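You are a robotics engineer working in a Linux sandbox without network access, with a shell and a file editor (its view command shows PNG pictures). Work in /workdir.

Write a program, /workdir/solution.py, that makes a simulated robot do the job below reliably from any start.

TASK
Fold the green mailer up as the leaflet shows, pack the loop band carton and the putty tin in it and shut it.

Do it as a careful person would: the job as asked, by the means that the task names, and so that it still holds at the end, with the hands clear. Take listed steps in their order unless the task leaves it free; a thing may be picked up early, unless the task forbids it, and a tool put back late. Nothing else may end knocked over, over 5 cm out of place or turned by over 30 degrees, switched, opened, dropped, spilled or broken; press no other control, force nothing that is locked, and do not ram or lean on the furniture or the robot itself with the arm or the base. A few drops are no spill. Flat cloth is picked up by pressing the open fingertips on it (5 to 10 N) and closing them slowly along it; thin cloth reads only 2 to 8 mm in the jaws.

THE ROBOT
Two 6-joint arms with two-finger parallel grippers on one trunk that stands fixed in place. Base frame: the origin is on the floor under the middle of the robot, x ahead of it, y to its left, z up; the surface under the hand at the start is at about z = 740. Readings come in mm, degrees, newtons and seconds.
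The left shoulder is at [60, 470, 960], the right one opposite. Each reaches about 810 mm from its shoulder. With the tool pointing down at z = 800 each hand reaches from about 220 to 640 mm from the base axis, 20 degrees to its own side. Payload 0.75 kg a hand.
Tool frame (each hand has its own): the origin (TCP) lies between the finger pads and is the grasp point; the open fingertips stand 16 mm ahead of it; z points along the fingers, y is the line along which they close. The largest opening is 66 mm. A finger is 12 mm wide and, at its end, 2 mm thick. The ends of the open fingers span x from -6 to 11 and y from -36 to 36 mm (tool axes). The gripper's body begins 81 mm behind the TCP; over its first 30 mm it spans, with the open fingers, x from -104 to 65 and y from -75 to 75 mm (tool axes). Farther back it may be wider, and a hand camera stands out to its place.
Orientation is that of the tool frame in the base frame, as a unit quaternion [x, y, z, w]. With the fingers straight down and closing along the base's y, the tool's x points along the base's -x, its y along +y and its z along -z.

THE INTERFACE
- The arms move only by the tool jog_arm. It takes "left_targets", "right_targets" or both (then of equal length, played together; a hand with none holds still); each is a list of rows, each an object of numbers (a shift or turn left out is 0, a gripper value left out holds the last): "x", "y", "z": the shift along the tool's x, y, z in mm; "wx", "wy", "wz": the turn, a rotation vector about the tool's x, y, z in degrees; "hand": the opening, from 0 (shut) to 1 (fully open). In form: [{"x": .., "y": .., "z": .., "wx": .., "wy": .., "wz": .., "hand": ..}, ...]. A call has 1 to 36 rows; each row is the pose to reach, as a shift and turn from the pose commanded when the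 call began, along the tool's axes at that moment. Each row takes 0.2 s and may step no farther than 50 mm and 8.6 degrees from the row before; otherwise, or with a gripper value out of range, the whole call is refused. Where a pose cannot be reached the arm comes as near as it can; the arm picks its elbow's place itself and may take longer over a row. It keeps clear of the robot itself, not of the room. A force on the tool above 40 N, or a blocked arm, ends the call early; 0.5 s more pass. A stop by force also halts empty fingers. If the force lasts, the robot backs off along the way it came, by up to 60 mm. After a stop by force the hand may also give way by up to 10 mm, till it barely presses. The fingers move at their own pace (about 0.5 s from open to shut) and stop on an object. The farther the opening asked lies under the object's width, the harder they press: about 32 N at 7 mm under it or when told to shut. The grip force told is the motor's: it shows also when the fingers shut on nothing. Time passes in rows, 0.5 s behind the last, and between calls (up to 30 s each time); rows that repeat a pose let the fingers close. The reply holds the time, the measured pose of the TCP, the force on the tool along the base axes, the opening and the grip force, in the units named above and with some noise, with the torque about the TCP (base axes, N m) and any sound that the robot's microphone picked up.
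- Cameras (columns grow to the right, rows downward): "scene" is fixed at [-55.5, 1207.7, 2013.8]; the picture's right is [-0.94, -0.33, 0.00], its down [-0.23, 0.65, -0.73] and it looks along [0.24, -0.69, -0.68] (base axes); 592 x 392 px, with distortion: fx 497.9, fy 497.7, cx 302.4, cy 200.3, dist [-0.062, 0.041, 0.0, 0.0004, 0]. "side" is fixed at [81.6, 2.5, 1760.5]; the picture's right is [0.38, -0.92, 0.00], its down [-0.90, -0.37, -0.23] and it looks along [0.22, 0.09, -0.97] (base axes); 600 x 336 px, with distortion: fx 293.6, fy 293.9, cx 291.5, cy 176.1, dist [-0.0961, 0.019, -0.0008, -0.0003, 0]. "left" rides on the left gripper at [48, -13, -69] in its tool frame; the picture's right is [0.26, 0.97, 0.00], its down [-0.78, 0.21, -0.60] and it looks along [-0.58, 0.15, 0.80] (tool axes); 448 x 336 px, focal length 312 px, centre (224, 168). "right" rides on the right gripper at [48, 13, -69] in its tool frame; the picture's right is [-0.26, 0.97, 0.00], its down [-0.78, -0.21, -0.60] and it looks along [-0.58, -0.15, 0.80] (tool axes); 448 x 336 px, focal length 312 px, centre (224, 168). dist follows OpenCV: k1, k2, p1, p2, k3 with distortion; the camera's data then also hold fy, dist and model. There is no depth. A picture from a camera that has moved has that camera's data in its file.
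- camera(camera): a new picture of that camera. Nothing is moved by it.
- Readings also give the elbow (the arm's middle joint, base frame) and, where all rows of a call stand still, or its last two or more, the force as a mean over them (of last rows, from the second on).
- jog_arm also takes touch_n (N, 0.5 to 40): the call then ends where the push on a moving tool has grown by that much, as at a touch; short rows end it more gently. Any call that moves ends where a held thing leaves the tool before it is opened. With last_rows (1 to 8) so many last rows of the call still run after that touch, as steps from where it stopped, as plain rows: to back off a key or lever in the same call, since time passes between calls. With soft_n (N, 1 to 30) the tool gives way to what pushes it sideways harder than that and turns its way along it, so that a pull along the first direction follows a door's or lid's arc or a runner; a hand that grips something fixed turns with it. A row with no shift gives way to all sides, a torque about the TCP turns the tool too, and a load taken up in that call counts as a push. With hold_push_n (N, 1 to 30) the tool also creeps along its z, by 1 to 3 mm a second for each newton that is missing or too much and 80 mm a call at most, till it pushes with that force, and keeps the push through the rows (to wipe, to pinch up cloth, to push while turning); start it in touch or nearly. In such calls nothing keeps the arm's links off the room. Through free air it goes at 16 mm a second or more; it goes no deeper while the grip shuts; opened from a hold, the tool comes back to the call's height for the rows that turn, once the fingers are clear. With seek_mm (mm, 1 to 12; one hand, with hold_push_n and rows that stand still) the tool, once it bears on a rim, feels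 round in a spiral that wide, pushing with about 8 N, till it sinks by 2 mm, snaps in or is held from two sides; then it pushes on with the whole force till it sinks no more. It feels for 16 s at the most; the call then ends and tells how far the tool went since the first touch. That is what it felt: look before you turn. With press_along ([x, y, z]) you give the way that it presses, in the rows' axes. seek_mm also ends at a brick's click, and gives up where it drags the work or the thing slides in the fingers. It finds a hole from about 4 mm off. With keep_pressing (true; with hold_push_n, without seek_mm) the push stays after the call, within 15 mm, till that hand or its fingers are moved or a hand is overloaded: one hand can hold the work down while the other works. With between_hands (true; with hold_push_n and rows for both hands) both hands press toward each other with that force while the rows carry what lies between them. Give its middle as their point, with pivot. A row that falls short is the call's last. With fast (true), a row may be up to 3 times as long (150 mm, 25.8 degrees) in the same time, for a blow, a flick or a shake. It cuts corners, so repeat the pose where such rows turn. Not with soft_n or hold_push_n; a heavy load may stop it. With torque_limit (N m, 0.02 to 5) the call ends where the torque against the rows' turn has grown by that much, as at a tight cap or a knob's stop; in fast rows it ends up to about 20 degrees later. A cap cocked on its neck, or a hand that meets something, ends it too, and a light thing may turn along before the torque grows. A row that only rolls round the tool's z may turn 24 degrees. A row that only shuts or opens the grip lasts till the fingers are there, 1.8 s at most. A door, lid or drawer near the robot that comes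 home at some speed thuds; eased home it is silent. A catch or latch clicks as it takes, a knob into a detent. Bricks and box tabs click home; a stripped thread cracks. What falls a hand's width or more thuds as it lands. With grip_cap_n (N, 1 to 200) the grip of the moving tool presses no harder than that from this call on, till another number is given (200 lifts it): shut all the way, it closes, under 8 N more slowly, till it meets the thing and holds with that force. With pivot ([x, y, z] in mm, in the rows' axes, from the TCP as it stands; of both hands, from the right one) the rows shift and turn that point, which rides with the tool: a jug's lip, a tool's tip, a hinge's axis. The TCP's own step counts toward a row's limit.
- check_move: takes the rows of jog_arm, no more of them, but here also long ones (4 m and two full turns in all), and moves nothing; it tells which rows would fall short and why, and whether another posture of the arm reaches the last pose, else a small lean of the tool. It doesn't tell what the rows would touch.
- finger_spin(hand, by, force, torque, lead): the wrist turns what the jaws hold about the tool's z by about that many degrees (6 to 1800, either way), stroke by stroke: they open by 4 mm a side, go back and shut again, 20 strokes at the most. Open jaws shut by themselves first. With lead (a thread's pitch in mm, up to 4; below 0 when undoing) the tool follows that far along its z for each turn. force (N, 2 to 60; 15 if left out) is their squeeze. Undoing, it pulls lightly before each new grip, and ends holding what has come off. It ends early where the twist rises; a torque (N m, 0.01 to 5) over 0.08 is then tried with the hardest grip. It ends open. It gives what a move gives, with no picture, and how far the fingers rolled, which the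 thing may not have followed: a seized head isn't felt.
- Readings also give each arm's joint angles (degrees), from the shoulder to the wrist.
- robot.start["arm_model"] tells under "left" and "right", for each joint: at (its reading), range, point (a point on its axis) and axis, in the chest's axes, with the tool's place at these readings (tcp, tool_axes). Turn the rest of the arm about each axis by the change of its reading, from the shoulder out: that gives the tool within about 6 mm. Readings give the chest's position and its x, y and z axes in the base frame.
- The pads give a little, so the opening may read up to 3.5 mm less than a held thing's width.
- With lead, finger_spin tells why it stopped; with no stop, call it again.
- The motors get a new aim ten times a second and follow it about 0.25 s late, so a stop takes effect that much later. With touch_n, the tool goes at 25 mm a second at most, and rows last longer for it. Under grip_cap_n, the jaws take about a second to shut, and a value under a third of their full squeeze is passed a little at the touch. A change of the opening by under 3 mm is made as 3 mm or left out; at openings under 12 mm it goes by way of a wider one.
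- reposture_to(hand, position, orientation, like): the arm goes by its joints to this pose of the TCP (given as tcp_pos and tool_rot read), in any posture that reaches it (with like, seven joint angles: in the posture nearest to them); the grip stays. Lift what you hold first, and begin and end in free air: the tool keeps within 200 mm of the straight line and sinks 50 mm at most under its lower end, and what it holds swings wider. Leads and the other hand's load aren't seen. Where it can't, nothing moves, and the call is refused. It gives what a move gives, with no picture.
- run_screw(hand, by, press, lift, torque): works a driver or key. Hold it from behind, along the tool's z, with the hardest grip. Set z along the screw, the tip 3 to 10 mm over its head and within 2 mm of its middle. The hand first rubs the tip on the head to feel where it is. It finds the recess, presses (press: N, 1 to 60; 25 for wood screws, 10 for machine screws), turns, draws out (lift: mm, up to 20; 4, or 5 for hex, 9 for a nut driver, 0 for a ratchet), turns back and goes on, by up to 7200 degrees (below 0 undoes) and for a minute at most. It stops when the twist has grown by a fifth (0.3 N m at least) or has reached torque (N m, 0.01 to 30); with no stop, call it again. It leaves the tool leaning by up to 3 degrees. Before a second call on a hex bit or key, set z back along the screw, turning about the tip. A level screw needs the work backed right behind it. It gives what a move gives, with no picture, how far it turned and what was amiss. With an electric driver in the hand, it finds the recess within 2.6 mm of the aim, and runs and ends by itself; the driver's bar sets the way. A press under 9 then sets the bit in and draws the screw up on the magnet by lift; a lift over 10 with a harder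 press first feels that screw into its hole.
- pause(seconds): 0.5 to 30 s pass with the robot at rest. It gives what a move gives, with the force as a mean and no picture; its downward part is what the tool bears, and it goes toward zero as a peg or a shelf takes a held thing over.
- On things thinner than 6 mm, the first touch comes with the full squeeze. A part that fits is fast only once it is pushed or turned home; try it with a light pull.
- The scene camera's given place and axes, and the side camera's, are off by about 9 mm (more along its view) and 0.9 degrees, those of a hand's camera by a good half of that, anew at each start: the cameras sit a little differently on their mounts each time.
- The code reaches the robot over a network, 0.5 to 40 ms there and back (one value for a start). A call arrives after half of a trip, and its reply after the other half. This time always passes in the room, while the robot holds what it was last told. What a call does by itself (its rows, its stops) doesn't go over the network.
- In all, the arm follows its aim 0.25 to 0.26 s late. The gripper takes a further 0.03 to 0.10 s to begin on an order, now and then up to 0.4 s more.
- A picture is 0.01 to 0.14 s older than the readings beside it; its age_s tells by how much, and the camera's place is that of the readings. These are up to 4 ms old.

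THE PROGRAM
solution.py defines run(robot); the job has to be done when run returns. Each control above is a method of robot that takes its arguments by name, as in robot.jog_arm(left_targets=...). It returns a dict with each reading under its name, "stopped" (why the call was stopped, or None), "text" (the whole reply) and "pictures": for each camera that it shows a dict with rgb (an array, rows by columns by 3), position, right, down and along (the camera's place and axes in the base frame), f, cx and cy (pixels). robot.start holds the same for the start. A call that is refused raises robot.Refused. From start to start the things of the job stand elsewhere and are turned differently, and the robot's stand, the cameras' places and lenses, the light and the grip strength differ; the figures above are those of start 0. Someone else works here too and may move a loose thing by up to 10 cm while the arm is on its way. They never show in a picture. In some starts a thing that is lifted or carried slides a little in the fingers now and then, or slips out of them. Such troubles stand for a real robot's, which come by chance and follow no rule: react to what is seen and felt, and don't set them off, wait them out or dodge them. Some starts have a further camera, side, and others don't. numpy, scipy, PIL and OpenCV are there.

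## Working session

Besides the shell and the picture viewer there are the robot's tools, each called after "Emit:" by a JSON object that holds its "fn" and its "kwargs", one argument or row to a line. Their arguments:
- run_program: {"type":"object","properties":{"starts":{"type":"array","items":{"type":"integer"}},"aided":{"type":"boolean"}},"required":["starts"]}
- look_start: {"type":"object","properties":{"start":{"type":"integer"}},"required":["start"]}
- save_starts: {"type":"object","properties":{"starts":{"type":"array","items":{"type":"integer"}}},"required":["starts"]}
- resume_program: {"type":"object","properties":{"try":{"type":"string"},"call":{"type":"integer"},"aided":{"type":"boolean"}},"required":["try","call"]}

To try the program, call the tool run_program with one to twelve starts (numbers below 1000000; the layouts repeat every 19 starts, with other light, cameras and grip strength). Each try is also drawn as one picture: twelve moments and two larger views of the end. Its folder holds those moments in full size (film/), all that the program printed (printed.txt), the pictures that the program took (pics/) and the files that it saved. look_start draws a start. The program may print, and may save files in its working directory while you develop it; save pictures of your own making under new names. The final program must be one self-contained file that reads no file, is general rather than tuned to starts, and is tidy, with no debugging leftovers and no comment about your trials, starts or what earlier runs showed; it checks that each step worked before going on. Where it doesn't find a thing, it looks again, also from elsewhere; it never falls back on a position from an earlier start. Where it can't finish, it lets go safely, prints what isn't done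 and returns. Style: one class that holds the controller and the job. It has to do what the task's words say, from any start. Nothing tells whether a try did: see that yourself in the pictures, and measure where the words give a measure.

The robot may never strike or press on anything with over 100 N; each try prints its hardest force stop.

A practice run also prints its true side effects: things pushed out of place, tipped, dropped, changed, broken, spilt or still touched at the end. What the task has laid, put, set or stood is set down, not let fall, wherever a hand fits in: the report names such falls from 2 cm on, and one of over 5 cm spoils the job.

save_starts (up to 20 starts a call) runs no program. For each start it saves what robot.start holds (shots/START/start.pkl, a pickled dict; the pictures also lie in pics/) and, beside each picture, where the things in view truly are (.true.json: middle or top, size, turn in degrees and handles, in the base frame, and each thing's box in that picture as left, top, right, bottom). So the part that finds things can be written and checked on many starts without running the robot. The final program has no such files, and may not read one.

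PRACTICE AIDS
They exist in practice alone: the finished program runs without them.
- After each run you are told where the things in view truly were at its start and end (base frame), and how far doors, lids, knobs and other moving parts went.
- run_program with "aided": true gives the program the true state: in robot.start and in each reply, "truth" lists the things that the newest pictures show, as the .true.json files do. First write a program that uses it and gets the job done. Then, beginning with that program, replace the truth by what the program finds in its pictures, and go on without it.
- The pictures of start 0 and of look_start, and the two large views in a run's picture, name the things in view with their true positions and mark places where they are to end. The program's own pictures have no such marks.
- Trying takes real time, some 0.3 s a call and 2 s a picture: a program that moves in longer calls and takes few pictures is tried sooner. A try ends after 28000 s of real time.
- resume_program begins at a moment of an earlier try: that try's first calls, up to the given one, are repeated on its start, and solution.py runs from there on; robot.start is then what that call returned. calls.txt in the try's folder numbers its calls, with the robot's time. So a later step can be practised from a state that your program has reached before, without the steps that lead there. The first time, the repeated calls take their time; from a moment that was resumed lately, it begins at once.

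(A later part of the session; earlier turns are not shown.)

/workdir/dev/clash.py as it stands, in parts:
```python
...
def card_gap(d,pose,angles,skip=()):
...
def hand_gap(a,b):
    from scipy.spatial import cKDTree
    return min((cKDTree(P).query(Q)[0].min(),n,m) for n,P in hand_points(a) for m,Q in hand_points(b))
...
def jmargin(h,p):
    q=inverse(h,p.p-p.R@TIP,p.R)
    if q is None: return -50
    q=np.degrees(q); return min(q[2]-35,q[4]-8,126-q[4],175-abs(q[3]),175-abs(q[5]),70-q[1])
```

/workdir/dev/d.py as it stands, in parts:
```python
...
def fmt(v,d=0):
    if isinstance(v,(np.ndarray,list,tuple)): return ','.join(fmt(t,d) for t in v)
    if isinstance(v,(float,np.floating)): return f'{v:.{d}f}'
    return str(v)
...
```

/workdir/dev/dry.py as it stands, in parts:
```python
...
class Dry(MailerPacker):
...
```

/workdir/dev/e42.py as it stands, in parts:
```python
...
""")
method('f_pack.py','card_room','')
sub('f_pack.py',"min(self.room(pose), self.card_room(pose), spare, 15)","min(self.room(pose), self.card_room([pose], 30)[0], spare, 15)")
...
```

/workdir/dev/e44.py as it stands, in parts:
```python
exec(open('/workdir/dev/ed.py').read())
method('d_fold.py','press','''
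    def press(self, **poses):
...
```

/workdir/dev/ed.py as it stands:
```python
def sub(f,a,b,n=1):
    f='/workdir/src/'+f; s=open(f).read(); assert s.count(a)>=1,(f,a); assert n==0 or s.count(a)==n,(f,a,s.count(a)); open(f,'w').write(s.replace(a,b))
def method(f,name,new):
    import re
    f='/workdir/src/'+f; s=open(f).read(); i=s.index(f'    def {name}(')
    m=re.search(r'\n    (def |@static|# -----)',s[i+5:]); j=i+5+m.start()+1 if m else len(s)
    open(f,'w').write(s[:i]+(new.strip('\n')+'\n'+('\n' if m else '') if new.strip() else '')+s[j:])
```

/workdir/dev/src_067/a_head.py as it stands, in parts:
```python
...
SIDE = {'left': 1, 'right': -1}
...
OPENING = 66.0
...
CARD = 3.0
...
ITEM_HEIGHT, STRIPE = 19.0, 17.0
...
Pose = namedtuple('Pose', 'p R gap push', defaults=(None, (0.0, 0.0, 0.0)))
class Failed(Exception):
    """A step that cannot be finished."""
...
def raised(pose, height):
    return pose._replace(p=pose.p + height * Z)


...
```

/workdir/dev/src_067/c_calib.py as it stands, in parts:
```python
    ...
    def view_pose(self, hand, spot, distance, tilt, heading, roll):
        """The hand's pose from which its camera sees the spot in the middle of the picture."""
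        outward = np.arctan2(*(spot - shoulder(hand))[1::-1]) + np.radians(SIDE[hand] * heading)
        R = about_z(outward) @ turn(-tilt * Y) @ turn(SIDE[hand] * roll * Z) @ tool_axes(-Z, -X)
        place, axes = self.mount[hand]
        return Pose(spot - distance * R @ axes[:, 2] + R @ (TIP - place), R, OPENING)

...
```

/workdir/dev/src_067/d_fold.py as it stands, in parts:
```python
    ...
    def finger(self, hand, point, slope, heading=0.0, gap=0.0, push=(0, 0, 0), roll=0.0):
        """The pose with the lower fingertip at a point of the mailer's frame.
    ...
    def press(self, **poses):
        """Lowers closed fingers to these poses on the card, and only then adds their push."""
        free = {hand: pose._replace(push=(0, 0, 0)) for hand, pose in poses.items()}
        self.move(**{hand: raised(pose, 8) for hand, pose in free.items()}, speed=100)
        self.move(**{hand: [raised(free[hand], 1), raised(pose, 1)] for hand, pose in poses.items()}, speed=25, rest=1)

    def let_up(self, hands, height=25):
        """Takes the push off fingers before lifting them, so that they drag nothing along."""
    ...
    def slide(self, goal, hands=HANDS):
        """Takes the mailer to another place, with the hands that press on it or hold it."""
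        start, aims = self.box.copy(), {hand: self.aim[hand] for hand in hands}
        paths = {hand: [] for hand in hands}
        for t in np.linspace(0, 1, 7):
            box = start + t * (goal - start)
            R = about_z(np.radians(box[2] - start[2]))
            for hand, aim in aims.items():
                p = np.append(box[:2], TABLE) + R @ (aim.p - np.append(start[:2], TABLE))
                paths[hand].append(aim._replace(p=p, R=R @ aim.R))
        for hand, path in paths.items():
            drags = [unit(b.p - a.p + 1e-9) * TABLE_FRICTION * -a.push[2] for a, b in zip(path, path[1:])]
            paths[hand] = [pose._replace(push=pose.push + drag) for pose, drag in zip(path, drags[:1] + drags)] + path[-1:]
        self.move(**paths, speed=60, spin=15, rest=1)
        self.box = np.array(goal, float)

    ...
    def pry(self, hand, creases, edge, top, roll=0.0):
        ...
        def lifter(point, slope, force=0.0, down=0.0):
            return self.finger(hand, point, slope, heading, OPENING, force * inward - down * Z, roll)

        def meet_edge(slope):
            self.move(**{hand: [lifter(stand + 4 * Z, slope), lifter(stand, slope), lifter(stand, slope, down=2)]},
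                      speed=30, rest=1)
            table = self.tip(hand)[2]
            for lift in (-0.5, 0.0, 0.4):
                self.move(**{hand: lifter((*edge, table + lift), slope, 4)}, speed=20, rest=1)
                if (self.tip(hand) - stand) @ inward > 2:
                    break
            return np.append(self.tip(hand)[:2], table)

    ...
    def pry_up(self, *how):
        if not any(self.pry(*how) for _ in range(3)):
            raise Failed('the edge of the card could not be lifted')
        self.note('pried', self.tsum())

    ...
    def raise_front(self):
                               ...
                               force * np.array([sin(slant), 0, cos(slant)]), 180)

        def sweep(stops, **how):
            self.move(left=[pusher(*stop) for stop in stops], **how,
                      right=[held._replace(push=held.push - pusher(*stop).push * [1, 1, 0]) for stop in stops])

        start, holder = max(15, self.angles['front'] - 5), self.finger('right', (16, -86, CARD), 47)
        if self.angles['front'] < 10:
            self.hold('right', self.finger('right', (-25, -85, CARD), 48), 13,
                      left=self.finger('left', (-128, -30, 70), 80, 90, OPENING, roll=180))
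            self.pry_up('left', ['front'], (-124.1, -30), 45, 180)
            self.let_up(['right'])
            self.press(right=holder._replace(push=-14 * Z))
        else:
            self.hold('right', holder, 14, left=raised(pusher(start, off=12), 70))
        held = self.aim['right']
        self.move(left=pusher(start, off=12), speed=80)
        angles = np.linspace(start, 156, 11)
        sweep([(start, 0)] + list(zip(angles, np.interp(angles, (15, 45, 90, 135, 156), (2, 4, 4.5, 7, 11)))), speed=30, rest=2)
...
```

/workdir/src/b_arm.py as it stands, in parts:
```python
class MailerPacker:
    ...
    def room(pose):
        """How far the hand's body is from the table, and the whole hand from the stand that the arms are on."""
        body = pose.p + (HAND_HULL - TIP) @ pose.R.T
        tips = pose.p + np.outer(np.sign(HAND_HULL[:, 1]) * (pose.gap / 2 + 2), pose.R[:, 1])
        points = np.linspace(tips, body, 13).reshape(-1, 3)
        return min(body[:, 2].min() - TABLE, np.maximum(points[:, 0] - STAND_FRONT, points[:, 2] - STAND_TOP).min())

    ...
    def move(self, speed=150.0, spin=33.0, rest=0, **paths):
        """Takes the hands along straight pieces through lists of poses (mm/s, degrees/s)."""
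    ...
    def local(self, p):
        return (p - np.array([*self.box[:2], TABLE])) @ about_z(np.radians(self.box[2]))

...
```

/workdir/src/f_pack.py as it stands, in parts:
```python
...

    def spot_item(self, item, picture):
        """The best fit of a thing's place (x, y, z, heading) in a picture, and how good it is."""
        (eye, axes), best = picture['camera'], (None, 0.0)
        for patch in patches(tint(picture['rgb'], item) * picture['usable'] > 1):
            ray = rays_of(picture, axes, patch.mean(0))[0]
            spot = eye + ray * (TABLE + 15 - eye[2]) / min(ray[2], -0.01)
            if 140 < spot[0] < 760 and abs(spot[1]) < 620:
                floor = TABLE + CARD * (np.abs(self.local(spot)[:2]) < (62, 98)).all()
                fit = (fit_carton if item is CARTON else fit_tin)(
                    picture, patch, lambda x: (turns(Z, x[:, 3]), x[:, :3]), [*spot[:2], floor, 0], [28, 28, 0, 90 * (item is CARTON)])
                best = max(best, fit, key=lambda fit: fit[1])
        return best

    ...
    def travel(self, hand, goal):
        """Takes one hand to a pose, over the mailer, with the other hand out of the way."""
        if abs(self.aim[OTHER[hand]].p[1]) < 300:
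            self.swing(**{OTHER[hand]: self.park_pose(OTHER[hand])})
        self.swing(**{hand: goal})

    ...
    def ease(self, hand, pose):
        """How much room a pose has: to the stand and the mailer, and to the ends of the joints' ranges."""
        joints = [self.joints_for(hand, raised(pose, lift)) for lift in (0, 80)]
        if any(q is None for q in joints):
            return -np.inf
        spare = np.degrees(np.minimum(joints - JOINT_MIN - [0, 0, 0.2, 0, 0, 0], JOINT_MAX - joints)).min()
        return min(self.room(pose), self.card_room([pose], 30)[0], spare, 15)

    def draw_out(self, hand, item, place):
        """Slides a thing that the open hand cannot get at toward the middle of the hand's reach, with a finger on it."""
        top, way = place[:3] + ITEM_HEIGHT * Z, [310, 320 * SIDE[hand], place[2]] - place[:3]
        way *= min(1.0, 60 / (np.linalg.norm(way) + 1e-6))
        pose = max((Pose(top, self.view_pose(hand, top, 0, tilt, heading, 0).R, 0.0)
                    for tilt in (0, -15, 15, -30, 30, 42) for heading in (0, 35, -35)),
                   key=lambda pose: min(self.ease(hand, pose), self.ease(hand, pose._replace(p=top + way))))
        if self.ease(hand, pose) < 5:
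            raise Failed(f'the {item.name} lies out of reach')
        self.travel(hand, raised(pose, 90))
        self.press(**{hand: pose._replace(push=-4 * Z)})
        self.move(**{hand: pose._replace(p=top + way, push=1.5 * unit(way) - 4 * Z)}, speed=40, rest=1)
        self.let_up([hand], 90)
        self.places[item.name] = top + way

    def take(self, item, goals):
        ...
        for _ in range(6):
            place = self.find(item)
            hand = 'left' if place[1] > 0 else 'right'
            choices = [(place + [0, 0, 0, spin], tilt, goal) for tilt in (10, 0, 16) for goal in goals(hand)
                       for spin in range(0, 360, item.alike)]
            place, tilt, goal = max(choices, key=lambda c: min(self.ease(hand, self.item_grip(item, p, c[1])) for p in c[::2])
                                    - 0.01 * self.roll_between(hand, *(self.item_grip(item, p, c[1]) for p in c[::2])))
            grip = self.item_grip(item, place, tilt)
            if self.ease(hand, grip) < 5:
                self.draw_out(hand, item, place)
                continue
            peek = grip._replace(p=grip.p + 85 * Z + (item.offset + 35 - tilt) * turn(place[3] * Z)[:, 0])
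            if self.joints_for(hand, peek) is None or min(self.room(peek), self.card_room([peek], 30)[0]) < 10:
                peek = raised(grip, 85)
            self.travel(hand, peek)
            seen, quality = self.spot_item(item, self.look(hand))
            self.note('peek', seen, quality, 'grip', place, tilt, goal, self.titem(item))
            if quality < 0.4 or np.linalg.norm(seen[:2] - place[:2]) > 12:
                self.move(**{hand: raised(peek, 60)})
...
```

```bash
cd /workdir; python3 - <<'E'
exec(open('/workdir/dev/ed.py').read())
method('f_pack.py','draw_out','''
    def draw_out(self, hand, item, place, toward):
        """Slides a thing that the open hand cannot get at toward a spot with more room, with a finger on its top."""
        top, way = place[:3] + ITEM_HEIGHT * Z, np.append(toward - place[:2], 0)
        way *= min(1.0, 60 / (np.linalg.norm(way) + 1e-6))
        pose = max((Pose(top, self.view_pose(hand, top, 0, tilt, heading, 0).R, 0.0)
                    for tilt in (0, -15, 15, -30, 30, 42) for heading in (0, 35, -35)),
                   key=lambda pose: min(self.ease(hand, pose), self.ease(hand, pose._replace(p=top + way))))
        if self.ease(hand, pose) < 5:
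            raise Failed(f'the {item.name} lies out of reach')
        self.travel(hand, raised(pose, 80))
        self.press(**{hand: pose._replace(push=-4 * Z)})
        self.move(**{hand: pose._replace(p=top + way, push=way / 40 - 4 * Z)}, speed=40, rest=1)
        self.let_up([hand], 80)
        self.places[item.name] = top + way
''')
sub('f_pack.py','''            if self.ease(hand, grip) < 5:
                self.draw_out(hand, item, place)
''','''            if self.ease(hand, grip) < 9:
                self.draw_out(hand, item, place, goal[:2] if self.over_floor(place) else (310, 320 * SIDE[hand]))
''')
sub('f_pack.py','''TABLE + CARD * (np.abs(self.local(spot)[:2]) < (62, 98)).all()''','''TABLE + CARD * self.over_floor(spot)''')
sub('f_pack.py','''    def spot_item(''','''    def over_floor(self, place):
        return (np.abs(self.local(place[:3])[:2]) < (62, 98)).all()

    def spot_item(''')
sub('d_fold.py','speed=60, spin=15, rest=1)\n        self.box','speed=48, spin=13, rest=1)\n        self.box')
E
sh dev/go.sh
cat > dev/t25.py <<'E'
exec(open('/workdir/dev/dry.py').read())
d=Dry((408,0,0),{'back':90,'left back ear':-36,'right back ear':-36})
for v in (-30,-45,-55,-62):
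  for hu,hv,sl,hd in ((-25,-85,48,0),(-15,-86,48,0),(-5,-86,48,0),(-10,-86,52,0),(-15,-86,52,-8),(-15,-86,56,8)):
    H=d.finger('right',(hu,hv,CARD),sl,hd); g=[];jm=[]
    for pt,s in (((-128,v,70),80),((-128,v,0),80),((-124,v,0),72),((-118,v,25),72),((-100,v,45),72)):
        L=d.finger('left',pt,s,90,OPENING,roll=180); g.append(hand_gap(L,H)); jm.append((round(jmargin('left',L)),round(d.room(L))))
    print(v,(hu,hv,sl,hd),'hh',fmt(min(g)[0]),min(g)[1:],'card',[(round(a),b,c) for a,b,c in sorted(card_gap(d,H,d.angles,('table',))) if b!='finger'][:2],min(jm),min(x[1] for x in jm))
E
python3 dev/t25.py
```

```text
-30 (-25, -85, 48, 0) hh 10 ('housing', 'cam') card [(5, 'housing', 'right wing'), (22, 'rail', 'right lining')] (16, 42) 30
-30 (-15, -86, 48, 0) hh 9 ('housing', 'cam') card [(2, 'housing', 'right wing'), (22, 'rail', 'right lining')] (16, 42) 30
-30 (-5, -86, 48, 0) hh 16 ('housing', 'cam') card [(2, 'housing', 'right wing'), (22, 'rail', 'right lining')] (16, 42) 30
-30 (-10, -86, 52, 0) hh 10 ('housing', 'cam') card [(5, 'housing', 'right wing'), (28, 'motor', 'right wing')] (16, 42) 30
-30 (-15, -86, 52, -8) hh 13 ('housing', 'cam') card [(3, 'housing', 'right wing'), (25, 'motor', 'right wing')] (16, 42) 30
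-30 (-15, -86, 56, 8) hh 5 ('housing', 'cam') card [(2, 'housing', 'right wing'), (38, 'rail', 'right lining')] (16, 42) 30
-45 (-25, -85, 48, 0) hh 9 ('housing', 'cam') card [(5, 'housing', 'right wing'), (22, 'rail', 'right lining')] (13, 42) 30
-45 (-15, -86, 48, 0) hh 9 ('housing', 'cam') card [(2, 'housing', 'right wing'), (22, 'rail', 'right lining')] (13, 42) 30
-45 (-5, -86, 48, 0) hh 16 ('housing', 'cam') card [(2, 'housing', 'right wing'), (22, 'rail', 'right lining')] (13, 42) 30
-45 (-10, -86, 52, 0) hh 10 ('housing', 'cam') card [(5, 'housing', 'right wing'), (28, 'motor', 'right wing')] (13, 42) 30
-45 (-15, -86, 52, -8) hh 13 ('housing', 'cam') card [(3, 'housing', 'right wing'), (25, 'motor', 'right wing')] (13, 42) 30
-45 (-15, -86, 56, 8) hh 6 ('housing', 'cam') card [(2, 'housing', 'right wing'), (38, 'rail', 'right lining')] (13, 42) 30
-55 (-25, -85, 48, 0) hh 10 ('housing', 'cam') card [(5, 'housing', 'right wing'), (22, 'rail', 'right lining')] (10, 42) 30
-55 (-15, -86, 48, 0) hh 9 ('housing', 'cam') card [(2, 'housing', 'right wing'), (22, 'rail', 'right lining')] (10, 42) 30
-55 (-5, -86, 48, 0) hh 16 ('housing', 'cam') card [(2, 'housing', 'right wing'), (22, 'rail', 'right lining')] (10, 42) 30
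-55 (-10, -86, 52, 0) hh 10 ('housing', 'cam') card [(5, 'housing', 'right wing'), (28, 'motor', 'right wing')] (10, 42) 30
-55 (-15, -86, 52, -8) hh 12 ('rail', 'rail') card [(3, 'housing', 'right wing'), (25, 'motor', 'right wing')] (10, 42) 30
-55 (-15, -86, 56, 8) hh 1 ('housing', 'cam') card [(2, 'housing', 'right wing'), (38, 'rail', 'right lining')] (10, 42) 30
-62 (-25, -85, 48, 0) hh 8 ('rail', 'rail') card [(5, 'housing', 'right wing'), (22, 'rail', 'right lining')] (9, 42) 30
-62 (-15, -86, 48, 0) hh 8 ('housing', 'cam') card [(2, 'housing', 'right wing'), (22, 'rail', 'right lining')] (9, 42) 30
-62 (-5, -86, 48, 0) hh 16 ('housing', 'cam') card [(2, 'housing', 'right wing'), (22, 'rail', 'right lining')] (9, 42) 30
-62 (-10, -86, 52, 0) hh 11 ('housing', 'cam') card [(5, 'housing', 'right wing'), (28, 'motor', 'right wing')] (9, 42) 30
-62 (-15, -86, 52, -8) hh 9 ('rail', 'rail') card [(3, 'housing', 'right wing'), (25, 'motor', 'right wing')] (9, 42) 30
-62 (-15, -86, 56, 8) hh 6 ('rail', 'rail') card [(2, 'housing', 'right wing'), (38, 'rail', 'right lining')] (9, 42) 30
```

```bash
cd /workdir; python3 - <<'E'
exec(open('/workdir/dev/ed.py').read())
sub('d_fold.py','''self.finger('right', (-25, -85, CARD), 48), 13,
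                      left=self.finger('left', (-128, -30, 70), 80, 90, OPENING, roll=180))
            self.pry_up('left', ['front'], (-124.1, -30), 45, 180)''','''self.finger('right', (-8, -86, CARD), 48), 15,
                      left=self.finger('left', (-128, -58, 70), 80, 90, OPENING, roll=180))
            self.pry_up('left', ['front'], (-124.1, -58), 45, 180)''')
sub('d_fold.py','lifter(stand, slope, down=2)]','lifter(stand, slope, down=2.6)]')
E
sh dev/go.sh; cat dev/fake.py | head -60; python3 dev/fake.py 15 30 | cut -c1-200
```

```text
# smoke test of solution.py on a kinematic stand-in (world follows the controller's belief): python3 dev/fake.py START
import sys,os,pickle,glob,json,time
os.makedirs('/tmp/fake',exist_ok=True); os.chdir('/tmp/fake')
G={}; exec(compile(open('/workdir/solution.py').read(),'solution.py','exec'),G); globals().update({k:v for k,v in G.items() if not k.startswith('__')})
_pry=MailerPacker.pry; MailerPacker.pry=lambda s,*a:_pry(s,*a) or True
K=int(sys.argv[1]); Item.__hash__=lambda s:hash(s.name)
class Fake:
    class Refused(Exception): pass
    def __init__(s):
        s.start=pickle.load(open(f'/workdir/shots/{K}/start.pkl','rb')); s.r={k:v for k,v in s.start.items() if k!='pictures'}; s.n=0; s.t=0; s.pics=0
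        T={}
        for f in glob.glob(f'/workdir/shots/{K}/pics/*.true.json'):
            j=json.load(open(f))
            for x in (j['things'] if isinstance(j,dict) else j): T.setdefault(x['name'],x)
        m=T['green mailer']; s.box=np.array([*m['centre'][:2],m['yaw']+90.]); s.items={i:np.array([*T[i.name]['centre'][:2],740,T[i.name]['yaw']],float) for i in(CARTON,TIN)}
        s.cmd={h:(np.array(s.r[h+'_tcp_pos'],float),Rotation.from_quat(s.r[h+'_tool_rot']).as_matrix()) for h in HANDS}; s.held={}; s.mount={}
        for h in HANDS:
            c,A=camera_pose(s.start['pictures'][h]); p,R=s.cmd[h]; s.mount[h]=R.T@(c-p),R.T@A
    def me(s):
        f=sys._getframe()
        while not isinstance(f.f_locals.get('self'),MailerPacker): f=f.f_back
        return f.f_locals['self']
    def reply(s,text='',pics={}):
        s.n+=1; me=s.me()
        for h in HANDS:
            p,R=s.cmd[h]; q=inverse(h,p,R); a=me.aim[h]
            w=me.loads(h,q,(0,0,0))[0]; p,R=forward(h,q-np.radians(JOINT_BIAS+JOINT_SAG*w))[:2]
            s.r[h+'_tcp_pos']=p.tolist(); s.r[h+'_tool_rot']=Rotation.from_matrix(R).as_quat().tolist()
            if h in s.held:
                i,d,dy=s.held[h]; s.items[i]=np.append(p+R@d,np.degrees(np.arctan2(R[1,1],R[0,1]))+dy)
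        return dict(s.r,text=text,stopped=None,pictures=pics,t=s.t)
    def jog_arm(s,left_targets=None,right_targets=None,**k):
        for h,rows in zip(HANDS,(left_targets,right_targets)):
            if not rows: continue
            assert len(rows)<=36; a=np.zeros(6)
            for r in rows:
                b=np.array([r[c] for c in('x','y','z','wx','wy','wz')])
                assert np.linalg.norm(b[:3]-a[:3])<50 and np.linalg.norm(rotvec(turn(a[3:]).T@turn(b[3:])))<8.6,('row too long',b-a); a=b
            p,R=s.cmd[h]; p,R=s.cmd[h]=p+R@a[:3],R@turn(a[3:]); g=r['hand']*66; s.r[h+'_finger_force']=30.*(g<1); n=len(rows)
            if h in s.held and g>s.held[h][0].width: i=s.held.pop(h)[0]; s.items[i][2]=743 if abs(s.items[i][1])<120 else 740
            for i,x in s.items.items():
                if g<i.width and np.linalg.norm(x[:3]-p)<40 and h not in s.held: s.held[h]=i,R.T@(x[:3]-p),x[3]-np.degrees(np.arctan2(R[1,1],R[0,1]))
            if h in s.held: g=s.held[h][0].width-1; s.r[h+'_finger_force']=20.
            s.r[h+'_gripper_width']=max(g,1.5)
        s.t+=0.2*n+0.5
        return s.reply('click, click')
    def reposture_to(s,hand,position,orientation): s.cmd[hand]=np.array(position),Rotation.from_quat(orientation).as_matrix(); return s.reply()
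    def pause(s,seconds): s.t+=seconds; return s.reply()
    def camera(s,camera):
        pic=dict(s.start['pictures'][camera]); me=s.me(); s.pics+=1
        if camera in HANDS:
            p,R=np.array(s.r[camera+'_tcp_pos']),Rotation.from_quat(s.r[camera+'_tool_rot']).as_matrix(); c,A=s.mount[camera]; cam=p+R@c,R@A
            if me.box is not None and len(me.sightings)>10 and 'right' in me.clear_view: s.box=me.box.copy()
            im=np.full((336,448,3),(200,195,195),np.uint8); B=about_z(-np.radians(s.box[2]))
            uv=np.stack(np.meshgrid(np.arange(448),np.arange(336)),-1).reshape(-1,2)
            dep,gr=cast(shaped(me.angles),B@(cam[0]-[*s.box[:2],740]),rays_of(pic,B@cam[1],uv))
            im[np.isfinite(dep).reshape(336,448)]=(170,130,80); im[gr.reshape(336,448)]=(45,105,60)
            for i,x in s.items.items():
                P=me.corners(i,x)
                if ((P-cam[0])@cam[1][:,2]).min()>5: cv2.fillConvexPoly(im,cv2.convexHull(np.int32(project(pic,*cam,P)*8)),(200,160,30) if i is CARTON else (200,60,50),shift=3)
calls 340 pics 60 sim s 727 cpu 52
322 LOC 401,5,-0 d  sh 0.88 FW=87(0) BW=86(0) L=45(0) TF=60(0) LFE=91(0) LBE=90(0) LOW=88(0) LWT=88(0) LIW=92(0) LLW=88(0) RFE=90(0) RBE=90(0) ROW=86(0) RWT=90(0) RIW=92(
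325 pushed 59.87,45.17,0 -0.62,-1.85,-6.37 
326 pushed 80,40,2 4.65,3.96,-9.11 
327 pushed 100,45,4 6.30,8.18,-14.24 
328 pushed 120,50,4.50 9.79,7.67,3.21 
329 pushed 120,58,3.50 8.12,5.95,4.50 
330 pushed 114,66,2.50 4.43,7.02,-10.89 
331 pushed 110,72,2.50 4.72,7.19,-10.41 
332 opened 
333 shut 
339 LOC 401,5,-0 d  sh 0.87 FW=87(0) BW=85(0) L=88(0) TF=93(0) LFE=91(0) LBE=90(0) LOW=88(0) LWT=89(0) LIW=92(0) LLW=88(0) RFE=90(0) RBE=90(0) ROW=85(0) RWT=90(0) RIW=92(
339 SNAP shut
340 SNAP end
```

Emit:
{"fn": "run_program", "kwargs": {
  "starts": [38,39,40,44,47,48,49,50,54,53,51,45],
  "aided": true
}}

```text
start 38: the program ran to its end; ended at 828 s after 370 calls; force stops 0; side effects: none; picture: runs/068_start38/film.png
truly, at the start (base frame, mm): green mailer middle [348.0, 68.0, 741.0], turned -107.0 degrees; loop band carton middle [416.0, 370.0, 749.0], turned 153.0 degrees; green mailer inside top [352.0, 67.0, 743.0], turned -107.0 degrees; putty tin middle [296.0, -256.0, 749.0], turned 154.0 degrees; green mailer right wall top middle [301.0, -90.0, 741.0], turned to 0.0 degrees (shut 90.0, open 0.0); green mailer right outer wall middle [311.0, -56.0, 741.0], turned to 0.0 degrees (shut 90.0, open 0.0); green mailer right inner wall middle [291.0, -123.0, 741.0], turned to 0.0 degrees (shut 90.0, open 0.0); green mailer right back ear middle [401.0, -76.0, 741.0], turned to 0.0 degrees (shut 90.0, open 0.0); green mailer right front ear middle [225.0, -23.0, 741.0], turned to -0.0 degrees (shut 90.0, open 0.0); green mailer left front ear middle [296.0, 212.0, 741.0], turned to -0.0 degrees (shut 90.0, open 0.0); green mailer left wall top middle [396.0, 226.0, 741.0], turned to 0.0 degrees (shut 90.0, open 0.0); green mailer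 left inner wall middle [406.0, 259.0, 741.0], turned to 0.0 degrees (shut 90.0, open 0.0); green mailer left outer wall middle [386.0, 193.0, 741.0], turned to 0.0 degrees (shut 90.0, open 0.0); green mailer right lid wing middle [494.0, -91.0, 741.0], turned to 0.0 degrees (shut 90.0, open 0.0); green mailer back wall middle [438.0, 41.0, 741.0], turned to -0.0 degrees (shut 90.0, open 0.0); green mailer front wall middle [259.0, 95.0, 741.0], turned to 0.0 degrees (shut 90.0, open 0.0)
truly, at the end (base frame, mm): green mailer middle [395.0, -8.0, 741.0], turned -91.0 degrees; loop band carton middle [396.0, 30.0, 752.0], turned 0.0 degrees; green mailer inside top [399.0, -8.0, 743.0], turned -91.0 degrees; putty tin middle [385.0, -44.0, 752.0], turned -174.0 degrees; thumb nut middle [450.0, 475.0, 747.0], turned 180.0 degrees; thumb nut middle [450.0, 535.0, 747.0], turned 180.0 degrees; thumb nut middle [510.0, 475.0, 747.0], turned 180.0 degrees; thumb nut middle [510.0, 535.0, 747.0], turned 180.0 degrees; cover rail middle [480.0, 604.0, 744.0], turned 0.0 degrees; green mailer right wall top middle [394.0, -103.0, 805.0], turned to 90.1 degrees (shut 90.0, open 0.0); green mailer left wall top middle [396.0, 87.0, 805.0], turned to 89.5 degrees (shut 90.0, open 0.0); green mailer right outer wall middle [394.0, -106.0, 773.0], turned to 89.6 degrees (shut 90.0, open 0.0); green mailer right front ear middle [360.0, -103.0, 772.0], turned to 89.5 degrees (shut 90.0, open 0.0); green mailer right inner wall middle [394.0, -100.0, 773.0], turned to 89.8 degrees (shut 90.0, open 0.0); green mailer right lid wing middle [395.0, -96.0, 779.0], turned to 88.4 degrees (shut 90.0, open 0.0); green mailer right back ear middle [428.0, -103.0, 771.0], turned to 89.6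 degrees (shut 90.0, open 0.0)
truly, parts that move: green mailer right wall top turns from 90 (shut) to 0 (open) degrees: 0 at the start, 0 to 98.3 on the way, 90.1 at the end; green mailer right outer wall turns from 90 (shut) to 0 (open) degrees: 0 at the start, -0.1 to 90.4 on the way, 89.6 at the end; green mailer right inner wall turns from 90 (shut) to 0 (open) degrees: 0 at the start, 0 to 110.5 on the way, 89.8 at the end; green mailer right back ear turns from 90 (shut) to 0 (open) degrees: 0 at the start, -60.2 to 148 on the way, 89.6 at the end; green mailer right front ear turns from 90 (shut) to 0 (open) degrees: -0 at the start, -62.2 to 140.3 on the way, 89.5 at the end; green mailer left front ear turns from 90 (shut) to 0 (open) degrees: -0 at the start, -62.2 to 142.4 on the way, 89.5 at the end; green mailer left wall top turns from 90 (shut) to 0 (open) degrees: 0 at the start, 0 to 93.6 on the way, 89.5 at the end; green mailer left inner wall turns from 90 (shut) to 0 (open) degrees: 0 at the start, 0 to 110.3 on the way, 89.9 at the end

start 39: the program ran to its end; ended at 851 s after 387 calls; force stops 0; side effects: none; picture: runs/068_start39/film.png
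truly, at the start (base frame, mm): green mailer middle [303.0, 65.0, 741.0], turned -102.0 degrees; loop band carton middle [302.0, 439.0, 749.0], turned 100.0 degrees; green mailer inside top [307.0, 64.0, 743.0], turned -102.0 degrees; putty tin middle [421.0, -266.0, 749.0], turned 132.0 degrees; green mailer right back ear middle [368.0, -74.0, 741.0], turned to 0.0 degrees (shut 90.0, open 0.0); green mailer right wall top middle [270.0, -97.0, 741.0], turned to 0.0 degrees (shut 90.0, open 0.0); green mailer right outer wall middle [277.0, -63.0, 741.0], turned to 0.0 degrees (shut 90.0, open 0.0); green mailer right inner wall middle [263.0, -130.0, 741.0], turned to 0.0 degrees (shut 90.0, open 0.0); green mailer right lid wing middle [462.0, -81.0, 741.0], turned to 0.0 degrees (shut 90.0, open 0.0); green mailer back wall middle [394.0, 46.0, 741.0], turned to -0.0 degrees (shut 90.0, open 0.0); green mailer right front ear middle [188.0, -37.0, 741.0], turned to -0.0 degrees (shut 90.0, open 0.0); green mailer left inner wall middle [344.0, 260.0, 741.0], turned to 0.0 degrees (shut 90.0, open 0.0); green mailer left wall top middle [337.0, 226.0, 741.0], turned to 0.0 degrees (shut 90.0, open 0.0); thumb nut middle [400.0, 425.0, 747.0], turned -180.0 degrees; green mailer lid middle [484.0, 27.0, 741.0], turned to -0.0 degrees (shut 90.0, open 0.0); green mailer left outer wall middle [330.0, 192.0, 741.0], turned to 0.0 degrees (shut 90.0, open 0.0)
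truly, at the end (base frame, mm): green mailer middle [410.0, -8.0, 741.0], turned -89.0 degrees; loop band carton middle [412.0, 28.0, 752.0], turned 1.0 degrees; green mailer inside top [414.0, -8.0, 743.0], turned -89.0 degrees; putty tin middle [401.0, -43.0, 752.0], turned 133.0 degrees; thumb nut middle [400.0, 425.0, 747.0], turned -180.0 degrees; thumb nut middle [400.0, 485.0, 747.0], turned -180.0 degrees; thumb nut middle [460.0, 425.0, 747.0], turned -180.0 degrees; thumb nut middle [460.0, 485.0, 747.0], turned -180.0 degrees; cover rail middle [430.0, 554.0, 744.0], turned 0.0 degrees; cover rail middle [430.0, 610.0, 744.0], turned 0.0 degrees; green mailer right wall top middle [411.0, -103.0, 804.0], turned to 90.7 degrees (shut 90.0, open 0.0); green mailer right front ear middle [376.0, -104.0, 772.0], turned to 89.5 degrees (shut 90.0, open 0.0); green mailer left wall top middle [408.0, 87.0, 804.0], turned to 91.5 degrees (shut 90.0, open 0.0); green mailer right outer wall middle [411.0, -107.0, 773.0], turned to 89.6 degrees (shut 90.0, open 0.0); green mailer right inner wall middle [411.0, -99.0, 773.0], turned to 88.7 degrees (shut 90.0, open 0.0); green mailer right lid wing middle [411.0, -95.0, 779.0], turned to 89.0 degrees (shut 90.0, open 0.0)
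truly, parts that move: green mailer right back ear turns from 90 (shut) to 0 (open) degrees: 0 at the start, -63.9 to 150.5 on the way, 89.6 at the end; green mailer right wall top turns from 90 (shut) to 0 (open) degrees: 0 at the start, 0 to 98.2 on the way, 90.7 at the end; green mailer right outer wall turns from 90 (shut) to 0 (open) degrees: 0 at the start, 0 to 90.4 on the way, 89.6 at the end; green mailer right inner wall turns from 90 (shut) to 0 (open) degrees: 0 at the start, 0 to 110.7 on the way, 88.7 at the end; green mailer right lid wing turns from 90 (shut) to 0 (open) degrees: 0 at the start, -0.3 to 93.7 on the way, 89 at the end; green mailer back wall turns from 90 (shut) to 0 (open) degrees: -0 at the start, -0 to 157.7 on the way, 90.7 at the end; green mailer right front ear turns from 90 (shut) to 0 (open) degrees: -0 at the start, -68.3 to 140.6 on the way, 89.5 at the end; green mailer left inner wall turns from 90 (shut) to 0 (open) degrees: 0 at the start, -0.1 to 111.2 on the way, 87.8 at the end

start 40: the program ran to its end; ended at 818 s after 373 calls; force stops 0; side effects: none; picture: runs/068_start40/film.png
truly, at the start (base frame, mm): green mailer middle [350.0, 25.0, 741.0], turned -124.0 degrees; loop band carton middle [395.0, 333.0, 749.0], turned 117.0 degrees; green mailer inside top [353.0, 22.0, 743.0], turned -124.0 degrees; putty tin middle [337.0, -236.0, 749.0], turned -42.0 degrees; green mailer right back ear middle [357.0, -128.0, 741.0], turned to 0.0 degrees (shut 90.0, open 0.0); green mailer right lid wing middle [441.0, -171.0, 741.0], turned to 0.0 degrees (shut 90.0, open 0.0); green mailer right outer wall middle [277.0, -83.0, 741.0], turned to 0.0 degrees (shut 90.0, open 0.0);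 green mailer right wall top middle [257.0, -112.0, 741.0], turned to 0.0 degrees (shut 90.0, open 0.0); green mailer back wall middle [427.0, -28.0, 741.0], turned to -0.0 degrees (shut 90.0, open 0.0); green mailer lid middle [503.0, -79.0, 741.0], turned to -0.0 degrees (shut 90.0, open 0.0); green mailer right inner wall middle [238.0, -140.0, 741.0], turned to 0.0 degrees (shut 90.0, open 0.0); green mailer left front ear middle [343.0, 177.0, 741.0], turned to -0.0 degrees (shut 90.0, open 0.0); green mailer tuck flap middle [575.0, -128.0, 741.0], turned to -0.0 degrees (shut 90.0, open 0.0); green mailer left wall top middle [443.0, 161.0, 741.0], turned to 0.0 degrees (shut 90.0, open 0.0); green mailer left outer wall middle [423.0, 132.0, 741.0], turned to 0.0 degrees (shut 90.0, open 0.0); green mailer left inner wall middle [462.0, 189.0, 741.0], turned to 0.0 degrees (shut 90.0, open 0.0)
truly, at the end (base frame, mm): green mailer middle [408.0, -1.0, 741.0], turned -92.0 degrees; loop band carton middle [412.0, 38.0, 752.0], turned -1.0 degrees; green mailer inside top [412.0, -1.0, 743.0], turned -92.0 degrees; putty tin middle [400.0, -35.0, 752.0], turned -45.0 degrees; thumb nut middle [450.0, 425.0, 747.0], turned 180.0 degrees; thumb nut middle [450.0, 485.0, 747.0], turned 180.0 degrees; thumb nut middle [510.0, 425.0, 747.0], turned 180.0 degrees; thumb nut middle [510.0, 485.0, 747.0], turned 180.0 degrees; cover rail middle [480.0, 554.0, 744.0], turned 0.0 degrees; cover rail middle [480.0, 610.0, 744.0], turned 0.0 degrees; green mailer right wall top middle [405.0, -96.0, 805.0], turned to 90.3 degrees (shut 90.0, open 0.0); green mailer left wall top middle [412.0, 94.0, 805.0], turned to 88.0 degrees (shut 90.0, open 0.0); green mailer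 right outer wall middle [405.0, -99.0, 773.0], turned to 89.6 degrees (shut 90.0, open 0.0); green mailer right front ear middle [370.0, -94.0, 772.0], turned to 89.5 degrees (shut 90.0, open 0.0); green mailer left front ear middle [377.0, 96.0, 772.0], turned to 89.5 degrees (shut 90.0, open 0.0); green mailer left outer wall middle [412.0, 98.0, 773.0], turned to 89.6 degrees (shut 90.0, open 0.0)
truly, parts that move: green mailer right back ear turns from 90 (shut) to 0 (open) degrees: 0 at the start, -66.5 to 149.1 on the way, 89.6 at the end; green mailer right lid wing turns from 90 (shut) to 0 (open) degrees: 0 at the start, 0 to 93.4 on the way, 89 at the end; green mailer right outer wall turns from 90 (shut) to 0 (open) degrees: 0 at the start, -0.1 to 90.4 on the way, 89.6 at the end; green mailer right wall top turns from 90 (shut) to 0 (open) degrees: 0 at the start, 0 to 98.3 on the way, 90.3 at the end; green mailer back wall turns from 90 (shut) to 0 (open) degrees: -0 at the start, -0.1 to 158.6 on the way, 91 at the end; green mailer lid turns from 90 (shut) to 0 (open) degrees: -0 at the start, -4.1 to 91.2 on the way, 91.2 at the end; green mailer right inner wall turns from 90 (shut) to 0 (open) degrees: 0 at the start, 0 to 110.6 on the way, 89.1 at the end; green mailer left front ear turns from 90 (shut) to 0 (open) degrees: -0 at the start, -60.6 to 142.7 on the way, 89.5 at the end

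start 44: the program ran to its end; ended at 931 s after 448 calls; force stops 0; side effects: none; picture: runs/068_start44/film.png
truly, at the start (base frame, mm): green mailer middle [314.0, 20.0, 741.0], turned -114.0 degrees; loop band carton middle [304.0, 412.0, 749.0], turned 12.0 degrees; green mailer inside top [317.0, 18.0, 743.0], turned -114.0 degrees; putty tin middle [384.0, -285.0, 749.0], turned -138.0 degrees; green mailer right back ear middle [347.0, -130.0, 741.0], turned to 0.0 degrees (shut 90.0, open 0.0); green mailer right lid wing middle [437.0, -157.0, 741.0], turned to 0.0 degrees (shut 90.0, open 0.0); green mailer left inner wall middle [395.0, 201.0, 741.0], turned to 0.0 degrees (shut 90.0, open 0.0); green mailer back wall middle [399.0, -19.0, 741.0], turned to -0.0 degrees (shut 90.0, open 0.0); green mailer lid middle [482.0, -56.0, 741.0], turned to -0.0 degrees (shut 90.0, open 0.0); green mailer left wall top middle [381.0, 170.0, 741.0], turned to 0.0 degrees (shut 90.0, open 0.0); green mailer right outer wall middle [260.0, -99.0, 741.0], turned to 0.0 degrees (shut 90.0, open 0.0); green mailer right wall top middle [246.0, -131.0, 741.0], turned to 0.0 degrees (shut 90.0, open 0.0); green mailer left outer wall middle [367.0, 138.0, 741.0], turned to 0.0 degrees (shut 90.0, open 0.0); green mailer right inner wall middle [232.0, -162.0, 741.0], turned to 0.0 degrees (shut 90.0, open 0.0); green mailer tuck flap middle [562.0, -92.0, 741.0], turned to -0.0 degrees (shut 90.0, open 0.0); green mailer left front ear middle [280.0, 169.0, 741.0], turned to -0.0 degrees (shut 90.0, open 0.0)
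truly, at the end (base frame, mm): green mailer middle [415.0, 0.0, 741.0], turned -93.0 degrees; loop band carton middle [424.0, 34.0, 752.0], turned 0.0 degrees; green mailer inside top [419.0, 0.0, 743.0], turned -93.0 degrees; putty tin middle [401.0, -34.0, 752.0], turned -141.0 degrees; thumb nut middle [400.0, 475.0, 747.0], turned 180.0 degrees; thumb nut middle [460.0, 475.0, 747.0], turned 180.0 degrees; thumb nut middle [400.0, 535.0, 747.0], turned 180.0 degrees; thumb nut middle [460.0, 535.0, 747.0], turned 180.0 degrees; cover rail middle [430.0, 604.0, 744.0], turned 0.0 degrees; green mailer right wall top middle [410.0, -95.0, 805.0], turned to 90.2 degrees (shut 90.0, open 0.0); green mailer left wall top middle [420.0, 95.0, 805.0], turned to 89.9 degrees (shut 90.0, open 0.0); cover rail middle [430.0, 660.0, 744.0], turned 0.0 degrees; green mailer right outer wall middle [409.0, -99.0, 773.0], turned to 89.6 degrees (shut 90.0, open 0.0); green mailer right front ear middle [375.0, -93.0, 772.0], turned to 89.5 degrees (shut 90.0, open 0.0); green mailer left front ear middle [385.0, 97.0, 772.0], turned to 89.5 degrees (shut 90.0, open 0.0); green mailer right inner wall middle [410.0, -92.0, 773.0], turned to 89.3 degrees (shut 90.0, open 0.0)
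truly, parts that move: green mailer right back ear turns from 90 (shut) to 0 (open) degrees: 0 at the start, -69.7 to 149.4 on the way, 89.6 at the end; green mailer right lid wing turns from 90 (shut) to 0 (open) degrees: 0 at the start, -0.2 to 93.6 on the way, 88.9 at the end; green mailer left inner wall turns from 90 (shut) to 0 (open) degrees: 0 at the start, -0.2 to 110.3 on the way, 89.5 at the end; green mailer back wall turns from 90 (shut) to 0 (open) degrees: -0 at the start, -0.1 to 159.6 on the way, 91.1 at the end; green mailer lid turns from 90 (shut) to 0 (open) degrees: -0 at the start, -4.5 to 91.1 on the way, 91.1 at the end; green mailer left wall top turns from 90 (shut) to 0 (open) degrees: 0 at the start, -0.3 to 98.2 on the way, 89.9 at the end; green mailer right outer wall turns from 90 (shut) to 0 (open) degrees: 0 at the start, -0.1 to 90.4 on the way, 89.6 at the end; green mailer right wall top turns from 90 (shut) to 0 (open) degrees: 0 at the start, 0 to 98.4 on the way, 90.2 at the end

start 47: the program ran to its end; ended at 854 s after 395 calls; force stops 0; side effects: none; picture: runs/068_start47/film.png
truly, at the start (base frame, mm): green mailer middle [272.0, -114.0, 741.0], turned -96.0 degrees; loop band carton middle [332.0, 306.0, 749.0], turned -82.0 degrees; green mailer inside top [276.0, -114.0, 743.0], turned -96.0 degrees; putty tin middle [398.0, -368.0, 749.0], turned -52.0 degrees; green mailer left wall top middle [289.0, 50.0, 741.0], turned to 0.0 degrees (shut 90.0, open 0.0); green mailer left back ear middle [376.0, -1.0, 741.0], turned to 0.0 degrees (shut 90.0, open 0.0); green mailer left inner wall middle [293.0, 84.0, 741.0], turned to 0.0 degrees (shut 90.0, open 0.0); green mailer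 left outer wall middle [286.0, 16.0, 741.0], turned to 0.0 degrees (shut 90.0, open 0.0); green mailer left lid wing middle [468.0, -23.0, 741.0], turned to 0.0 degrees (shut 90.0, open 0.0); green mailer right lid wing middle [445.0, -243.0, 741.0], turned to 0.0 degrees (shut 90.0, open 0.0); green mailer left front ear middle [194.0, 17.0, 741.0], turned to -0.0 degrees (shut 90.0, open 0.0); green mailer back wall middle [365.0, -123.0, 741.0], turned to -0.0 degrees (shut 90.0, open 0.0); green mailer right back ear middle [351.0, -245.0, 741.0], turned to 0.0 degrees (shut 90.0, open 0.0); green mailer lid middle [456.0, -133.0, 741.0], turned to -0.0 degrees (shut 90.0, open 0.0); green mailer right inner wall middle [252.0, -312.0, 741.0], turned to 0.0 degrees (shut 90.0, open 0.0); green mailer front wall middle [180.0, -104.0, 741.0], turned to 0.0 degrees (shut 90.0, open 0.0)
truly, at the end (base frame, mm): green mailer middle [405.0, -7.0, 741.0], turned -91.0 degrees; loop band carton middle [415.0, 29.0, 752.0], turned 179.0 degrees; green mailer inside top [409.0, -7.0, 743.0], turned -91.0 degrees; putty tin middle [396.0, -43.0, 752.0], turned 6.0 degrees; thumb nut middle [400.0, 385.0, 747.0], turned 180.0 degrees; thumb nut middle [400.0, 325.0, 747.0], turned 180.0 degrees; cover rail middle [431.0, 450.0, 744.0], turned 0.0 degrees; thumb nut middle [460.0, 385.0, 747.0], turned 180.0 degrees; thumb nut middle [460.0, 325.0, 747.0], turned 180.0 degrees; cover rail middle [430.0, 510.0, 744.0], turned 0.0 degrees; green mailer right wall top middle [403.0, -102.0, 804.0], turned to 90.5 degrees (shut 90.0, open 0.0); green mailer left wall top middle [407.0, 89.0, 805.0], turned to 88.2 degrees (shut 90.0, open 0.0); green mailer right outer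 wall middle [403.0, -105.0, 773.0], turned to 89.6 degrees (shut 90.0, open 0.0); green mailer right front ear middle [368.0, -101.0, 772.0], turned to 89.5 degrees (shut 90.0, open 0.0); green mailer right inner wall middle [403.0, -98.0, 773.0], turned to 89.1 degrees (shut 90.0, open 0.0); green mailer right lid wing middle [403.0, -94.0, 779.0], turned to 88.8 degrees (shut 90.0, open 0.0)
truly, parts that move: green mailer left wall top turns from 90 (shut) to 0 (open) degrees: 0 at the start, 0 to 95.8 on the way, 88.2 at the end; green mailer left back ear turns from 90 (shut) to 0 (open) degrees: 0 at the start, -64.9 to 144.4 on the way, 89.6 at the end; green mailer left inner wall turns from 90 (shut) to 0 (open) degrees: 0 at the start, 0 to 109.7 on the way, 91.2 at the end; green mailer left outer wall turns from 90 (shut) to 0 (open) degrees: 0 at the start, -0.1 to 90.4 on the way, 89.6 at the end; green mailer left lid wing turns from 90 (shut) to 0 (open) degrees: 0 at the start, -28.7 to 93.7 on the way, 89 at the end; green mailer right lid wing turns from 90 (shut) to 0 (open) degrees: 0 at the start, 0 to 93.1 on the way, 88.8 at the end; green mailer left front ear turns from 90 (shut) to 0 (open) degrees: -0 at the start, -60.3 to 141.6 on the way, 89.5 at the end; green mailer back wall turns from 90 (shut) to 0 (open) degrees: -0 at the start, -0 to 158.1 on the way, 91.1 at the end

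start 48: the program ran to its end; ended at 788 s after 356 calls; force stops 0; side effects: none; picture: runs/068_start48/film.png
truly, at the start (base frame, mm): green mailer middle [308.0, -12.0, 741.0], turned -76.0 degrees; loop band carton middle [435.0, 309.0, 749.0], turned 94.0 degrees; green mailer inside top [312.0, -11.0, 743.0], turned -76.0 degrees; putty tin middle [603.0, -268.0, 749.0], turned 78.0 degrees; green mailer left back ear middle [368.0, 128.0, 741.0], turned to 0.0 degrees (shut 90.0, open 0.0); green mailer left outer wall middle [277.0, 114.0, 741.0], turned to 0.0 degrees (shut 90.0, open 0.0); green mailer left wall top middle [269.0, 148.0, 741.0], turned to 0.0 degrees (shut 90.0, open 0.0); green mailer left inner wall middle [261.0, 181.0, 741.0], turned to 0.0 degrees (shut 90.0, open 0.0); green mailer left lid wing middle [462.0, 139.0, 741.0], turned to 0.0 degrees (shut 90.0, open 0.0); green mailer back wall middle [399.0, 10.0, 741.0], turned to -0.0 degrees (shut 90.0, open 0.0); green mailer left front ear middle [190.0, 85.0, 741.0], turned to -0.0 degrees (shut 90.0, open 0.0); green mailer lid middle [487.0, 32.0, 741.0], turned to -0.0 degrees (shut 90.0, open 0.0); green mailer front wall middle [218.0, -34.0, 741.0], turned to 0.0 degrees (shut 90.0, open 0.0); green mailer tuck flap middle [572.0, 53.0, 741.0], turned to -0.0 degrees (shut 90.0, open 0.0); green mailer right back ear middle [426.0, -109.0, 741.0], turned to 0.0 degrees (shut 90.0, open 0.0); green mailer right outer wall middle [339.0, -139.0, 741.0], turned to 0.0 degrees (shut 90.0, open 0.0)
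truly, at the end (base frame, mm): green mailer middle [403.0, -5.0, 741.0], turned -92.0 degrees; loop band carton middle [409.0, 33.0, 752.0], turned -2.0 degrees; green mailer inside top [407.0, -5.0, 743.0], turned -92.0 degrees; putty tin middle [395.0, -40.0, 752.0], turned 105.0 degrees; thumb nut middle [450.0, 425.0, 747.0], turned -180.0 degrees; thumb nut middle [450.0, 485.0, 747.0], turned -180.0 degrees; thumb nut middle [510.0, 425.0, 747.0], turned -180.0 degrees; thumb nut middle [510.0, 485.0, 747.0], turned -180.0 degrees; cover rail middle [480.0, 554.0, 744.0], turned 0.0 degrees; cover rail middle [480.0, 610.0, 744.0], turned 0.0 degrees; green mailer right wall top middle [400.0, -100.0, 804.0], turned to 90.6 degrees (shut 90.0, open 0.0); green mailer left wall top middle [407.0, 91.0, 805.0], turned to 89.1 degrees (shut 90.0, open 0.0); green mailer right outer wall middle [400.0, -103.0, 773.0], turned to 89.6 degrees (shut 90.0, open 0.0); green mailer right front ear middle [365.0, -98.0, 772.0], turned to 89.5 degrees (shut 90.0, open 0.0); green mailer right inner wall middle [400.0, -96.0, 773.0], turned to 89.0 degrees (shut 90.0, open 0.0); green mailer right lid wing middle [401.0, -92.0, 779.0], turned to 88.8 degrees (shut 90.0, open 0.0)
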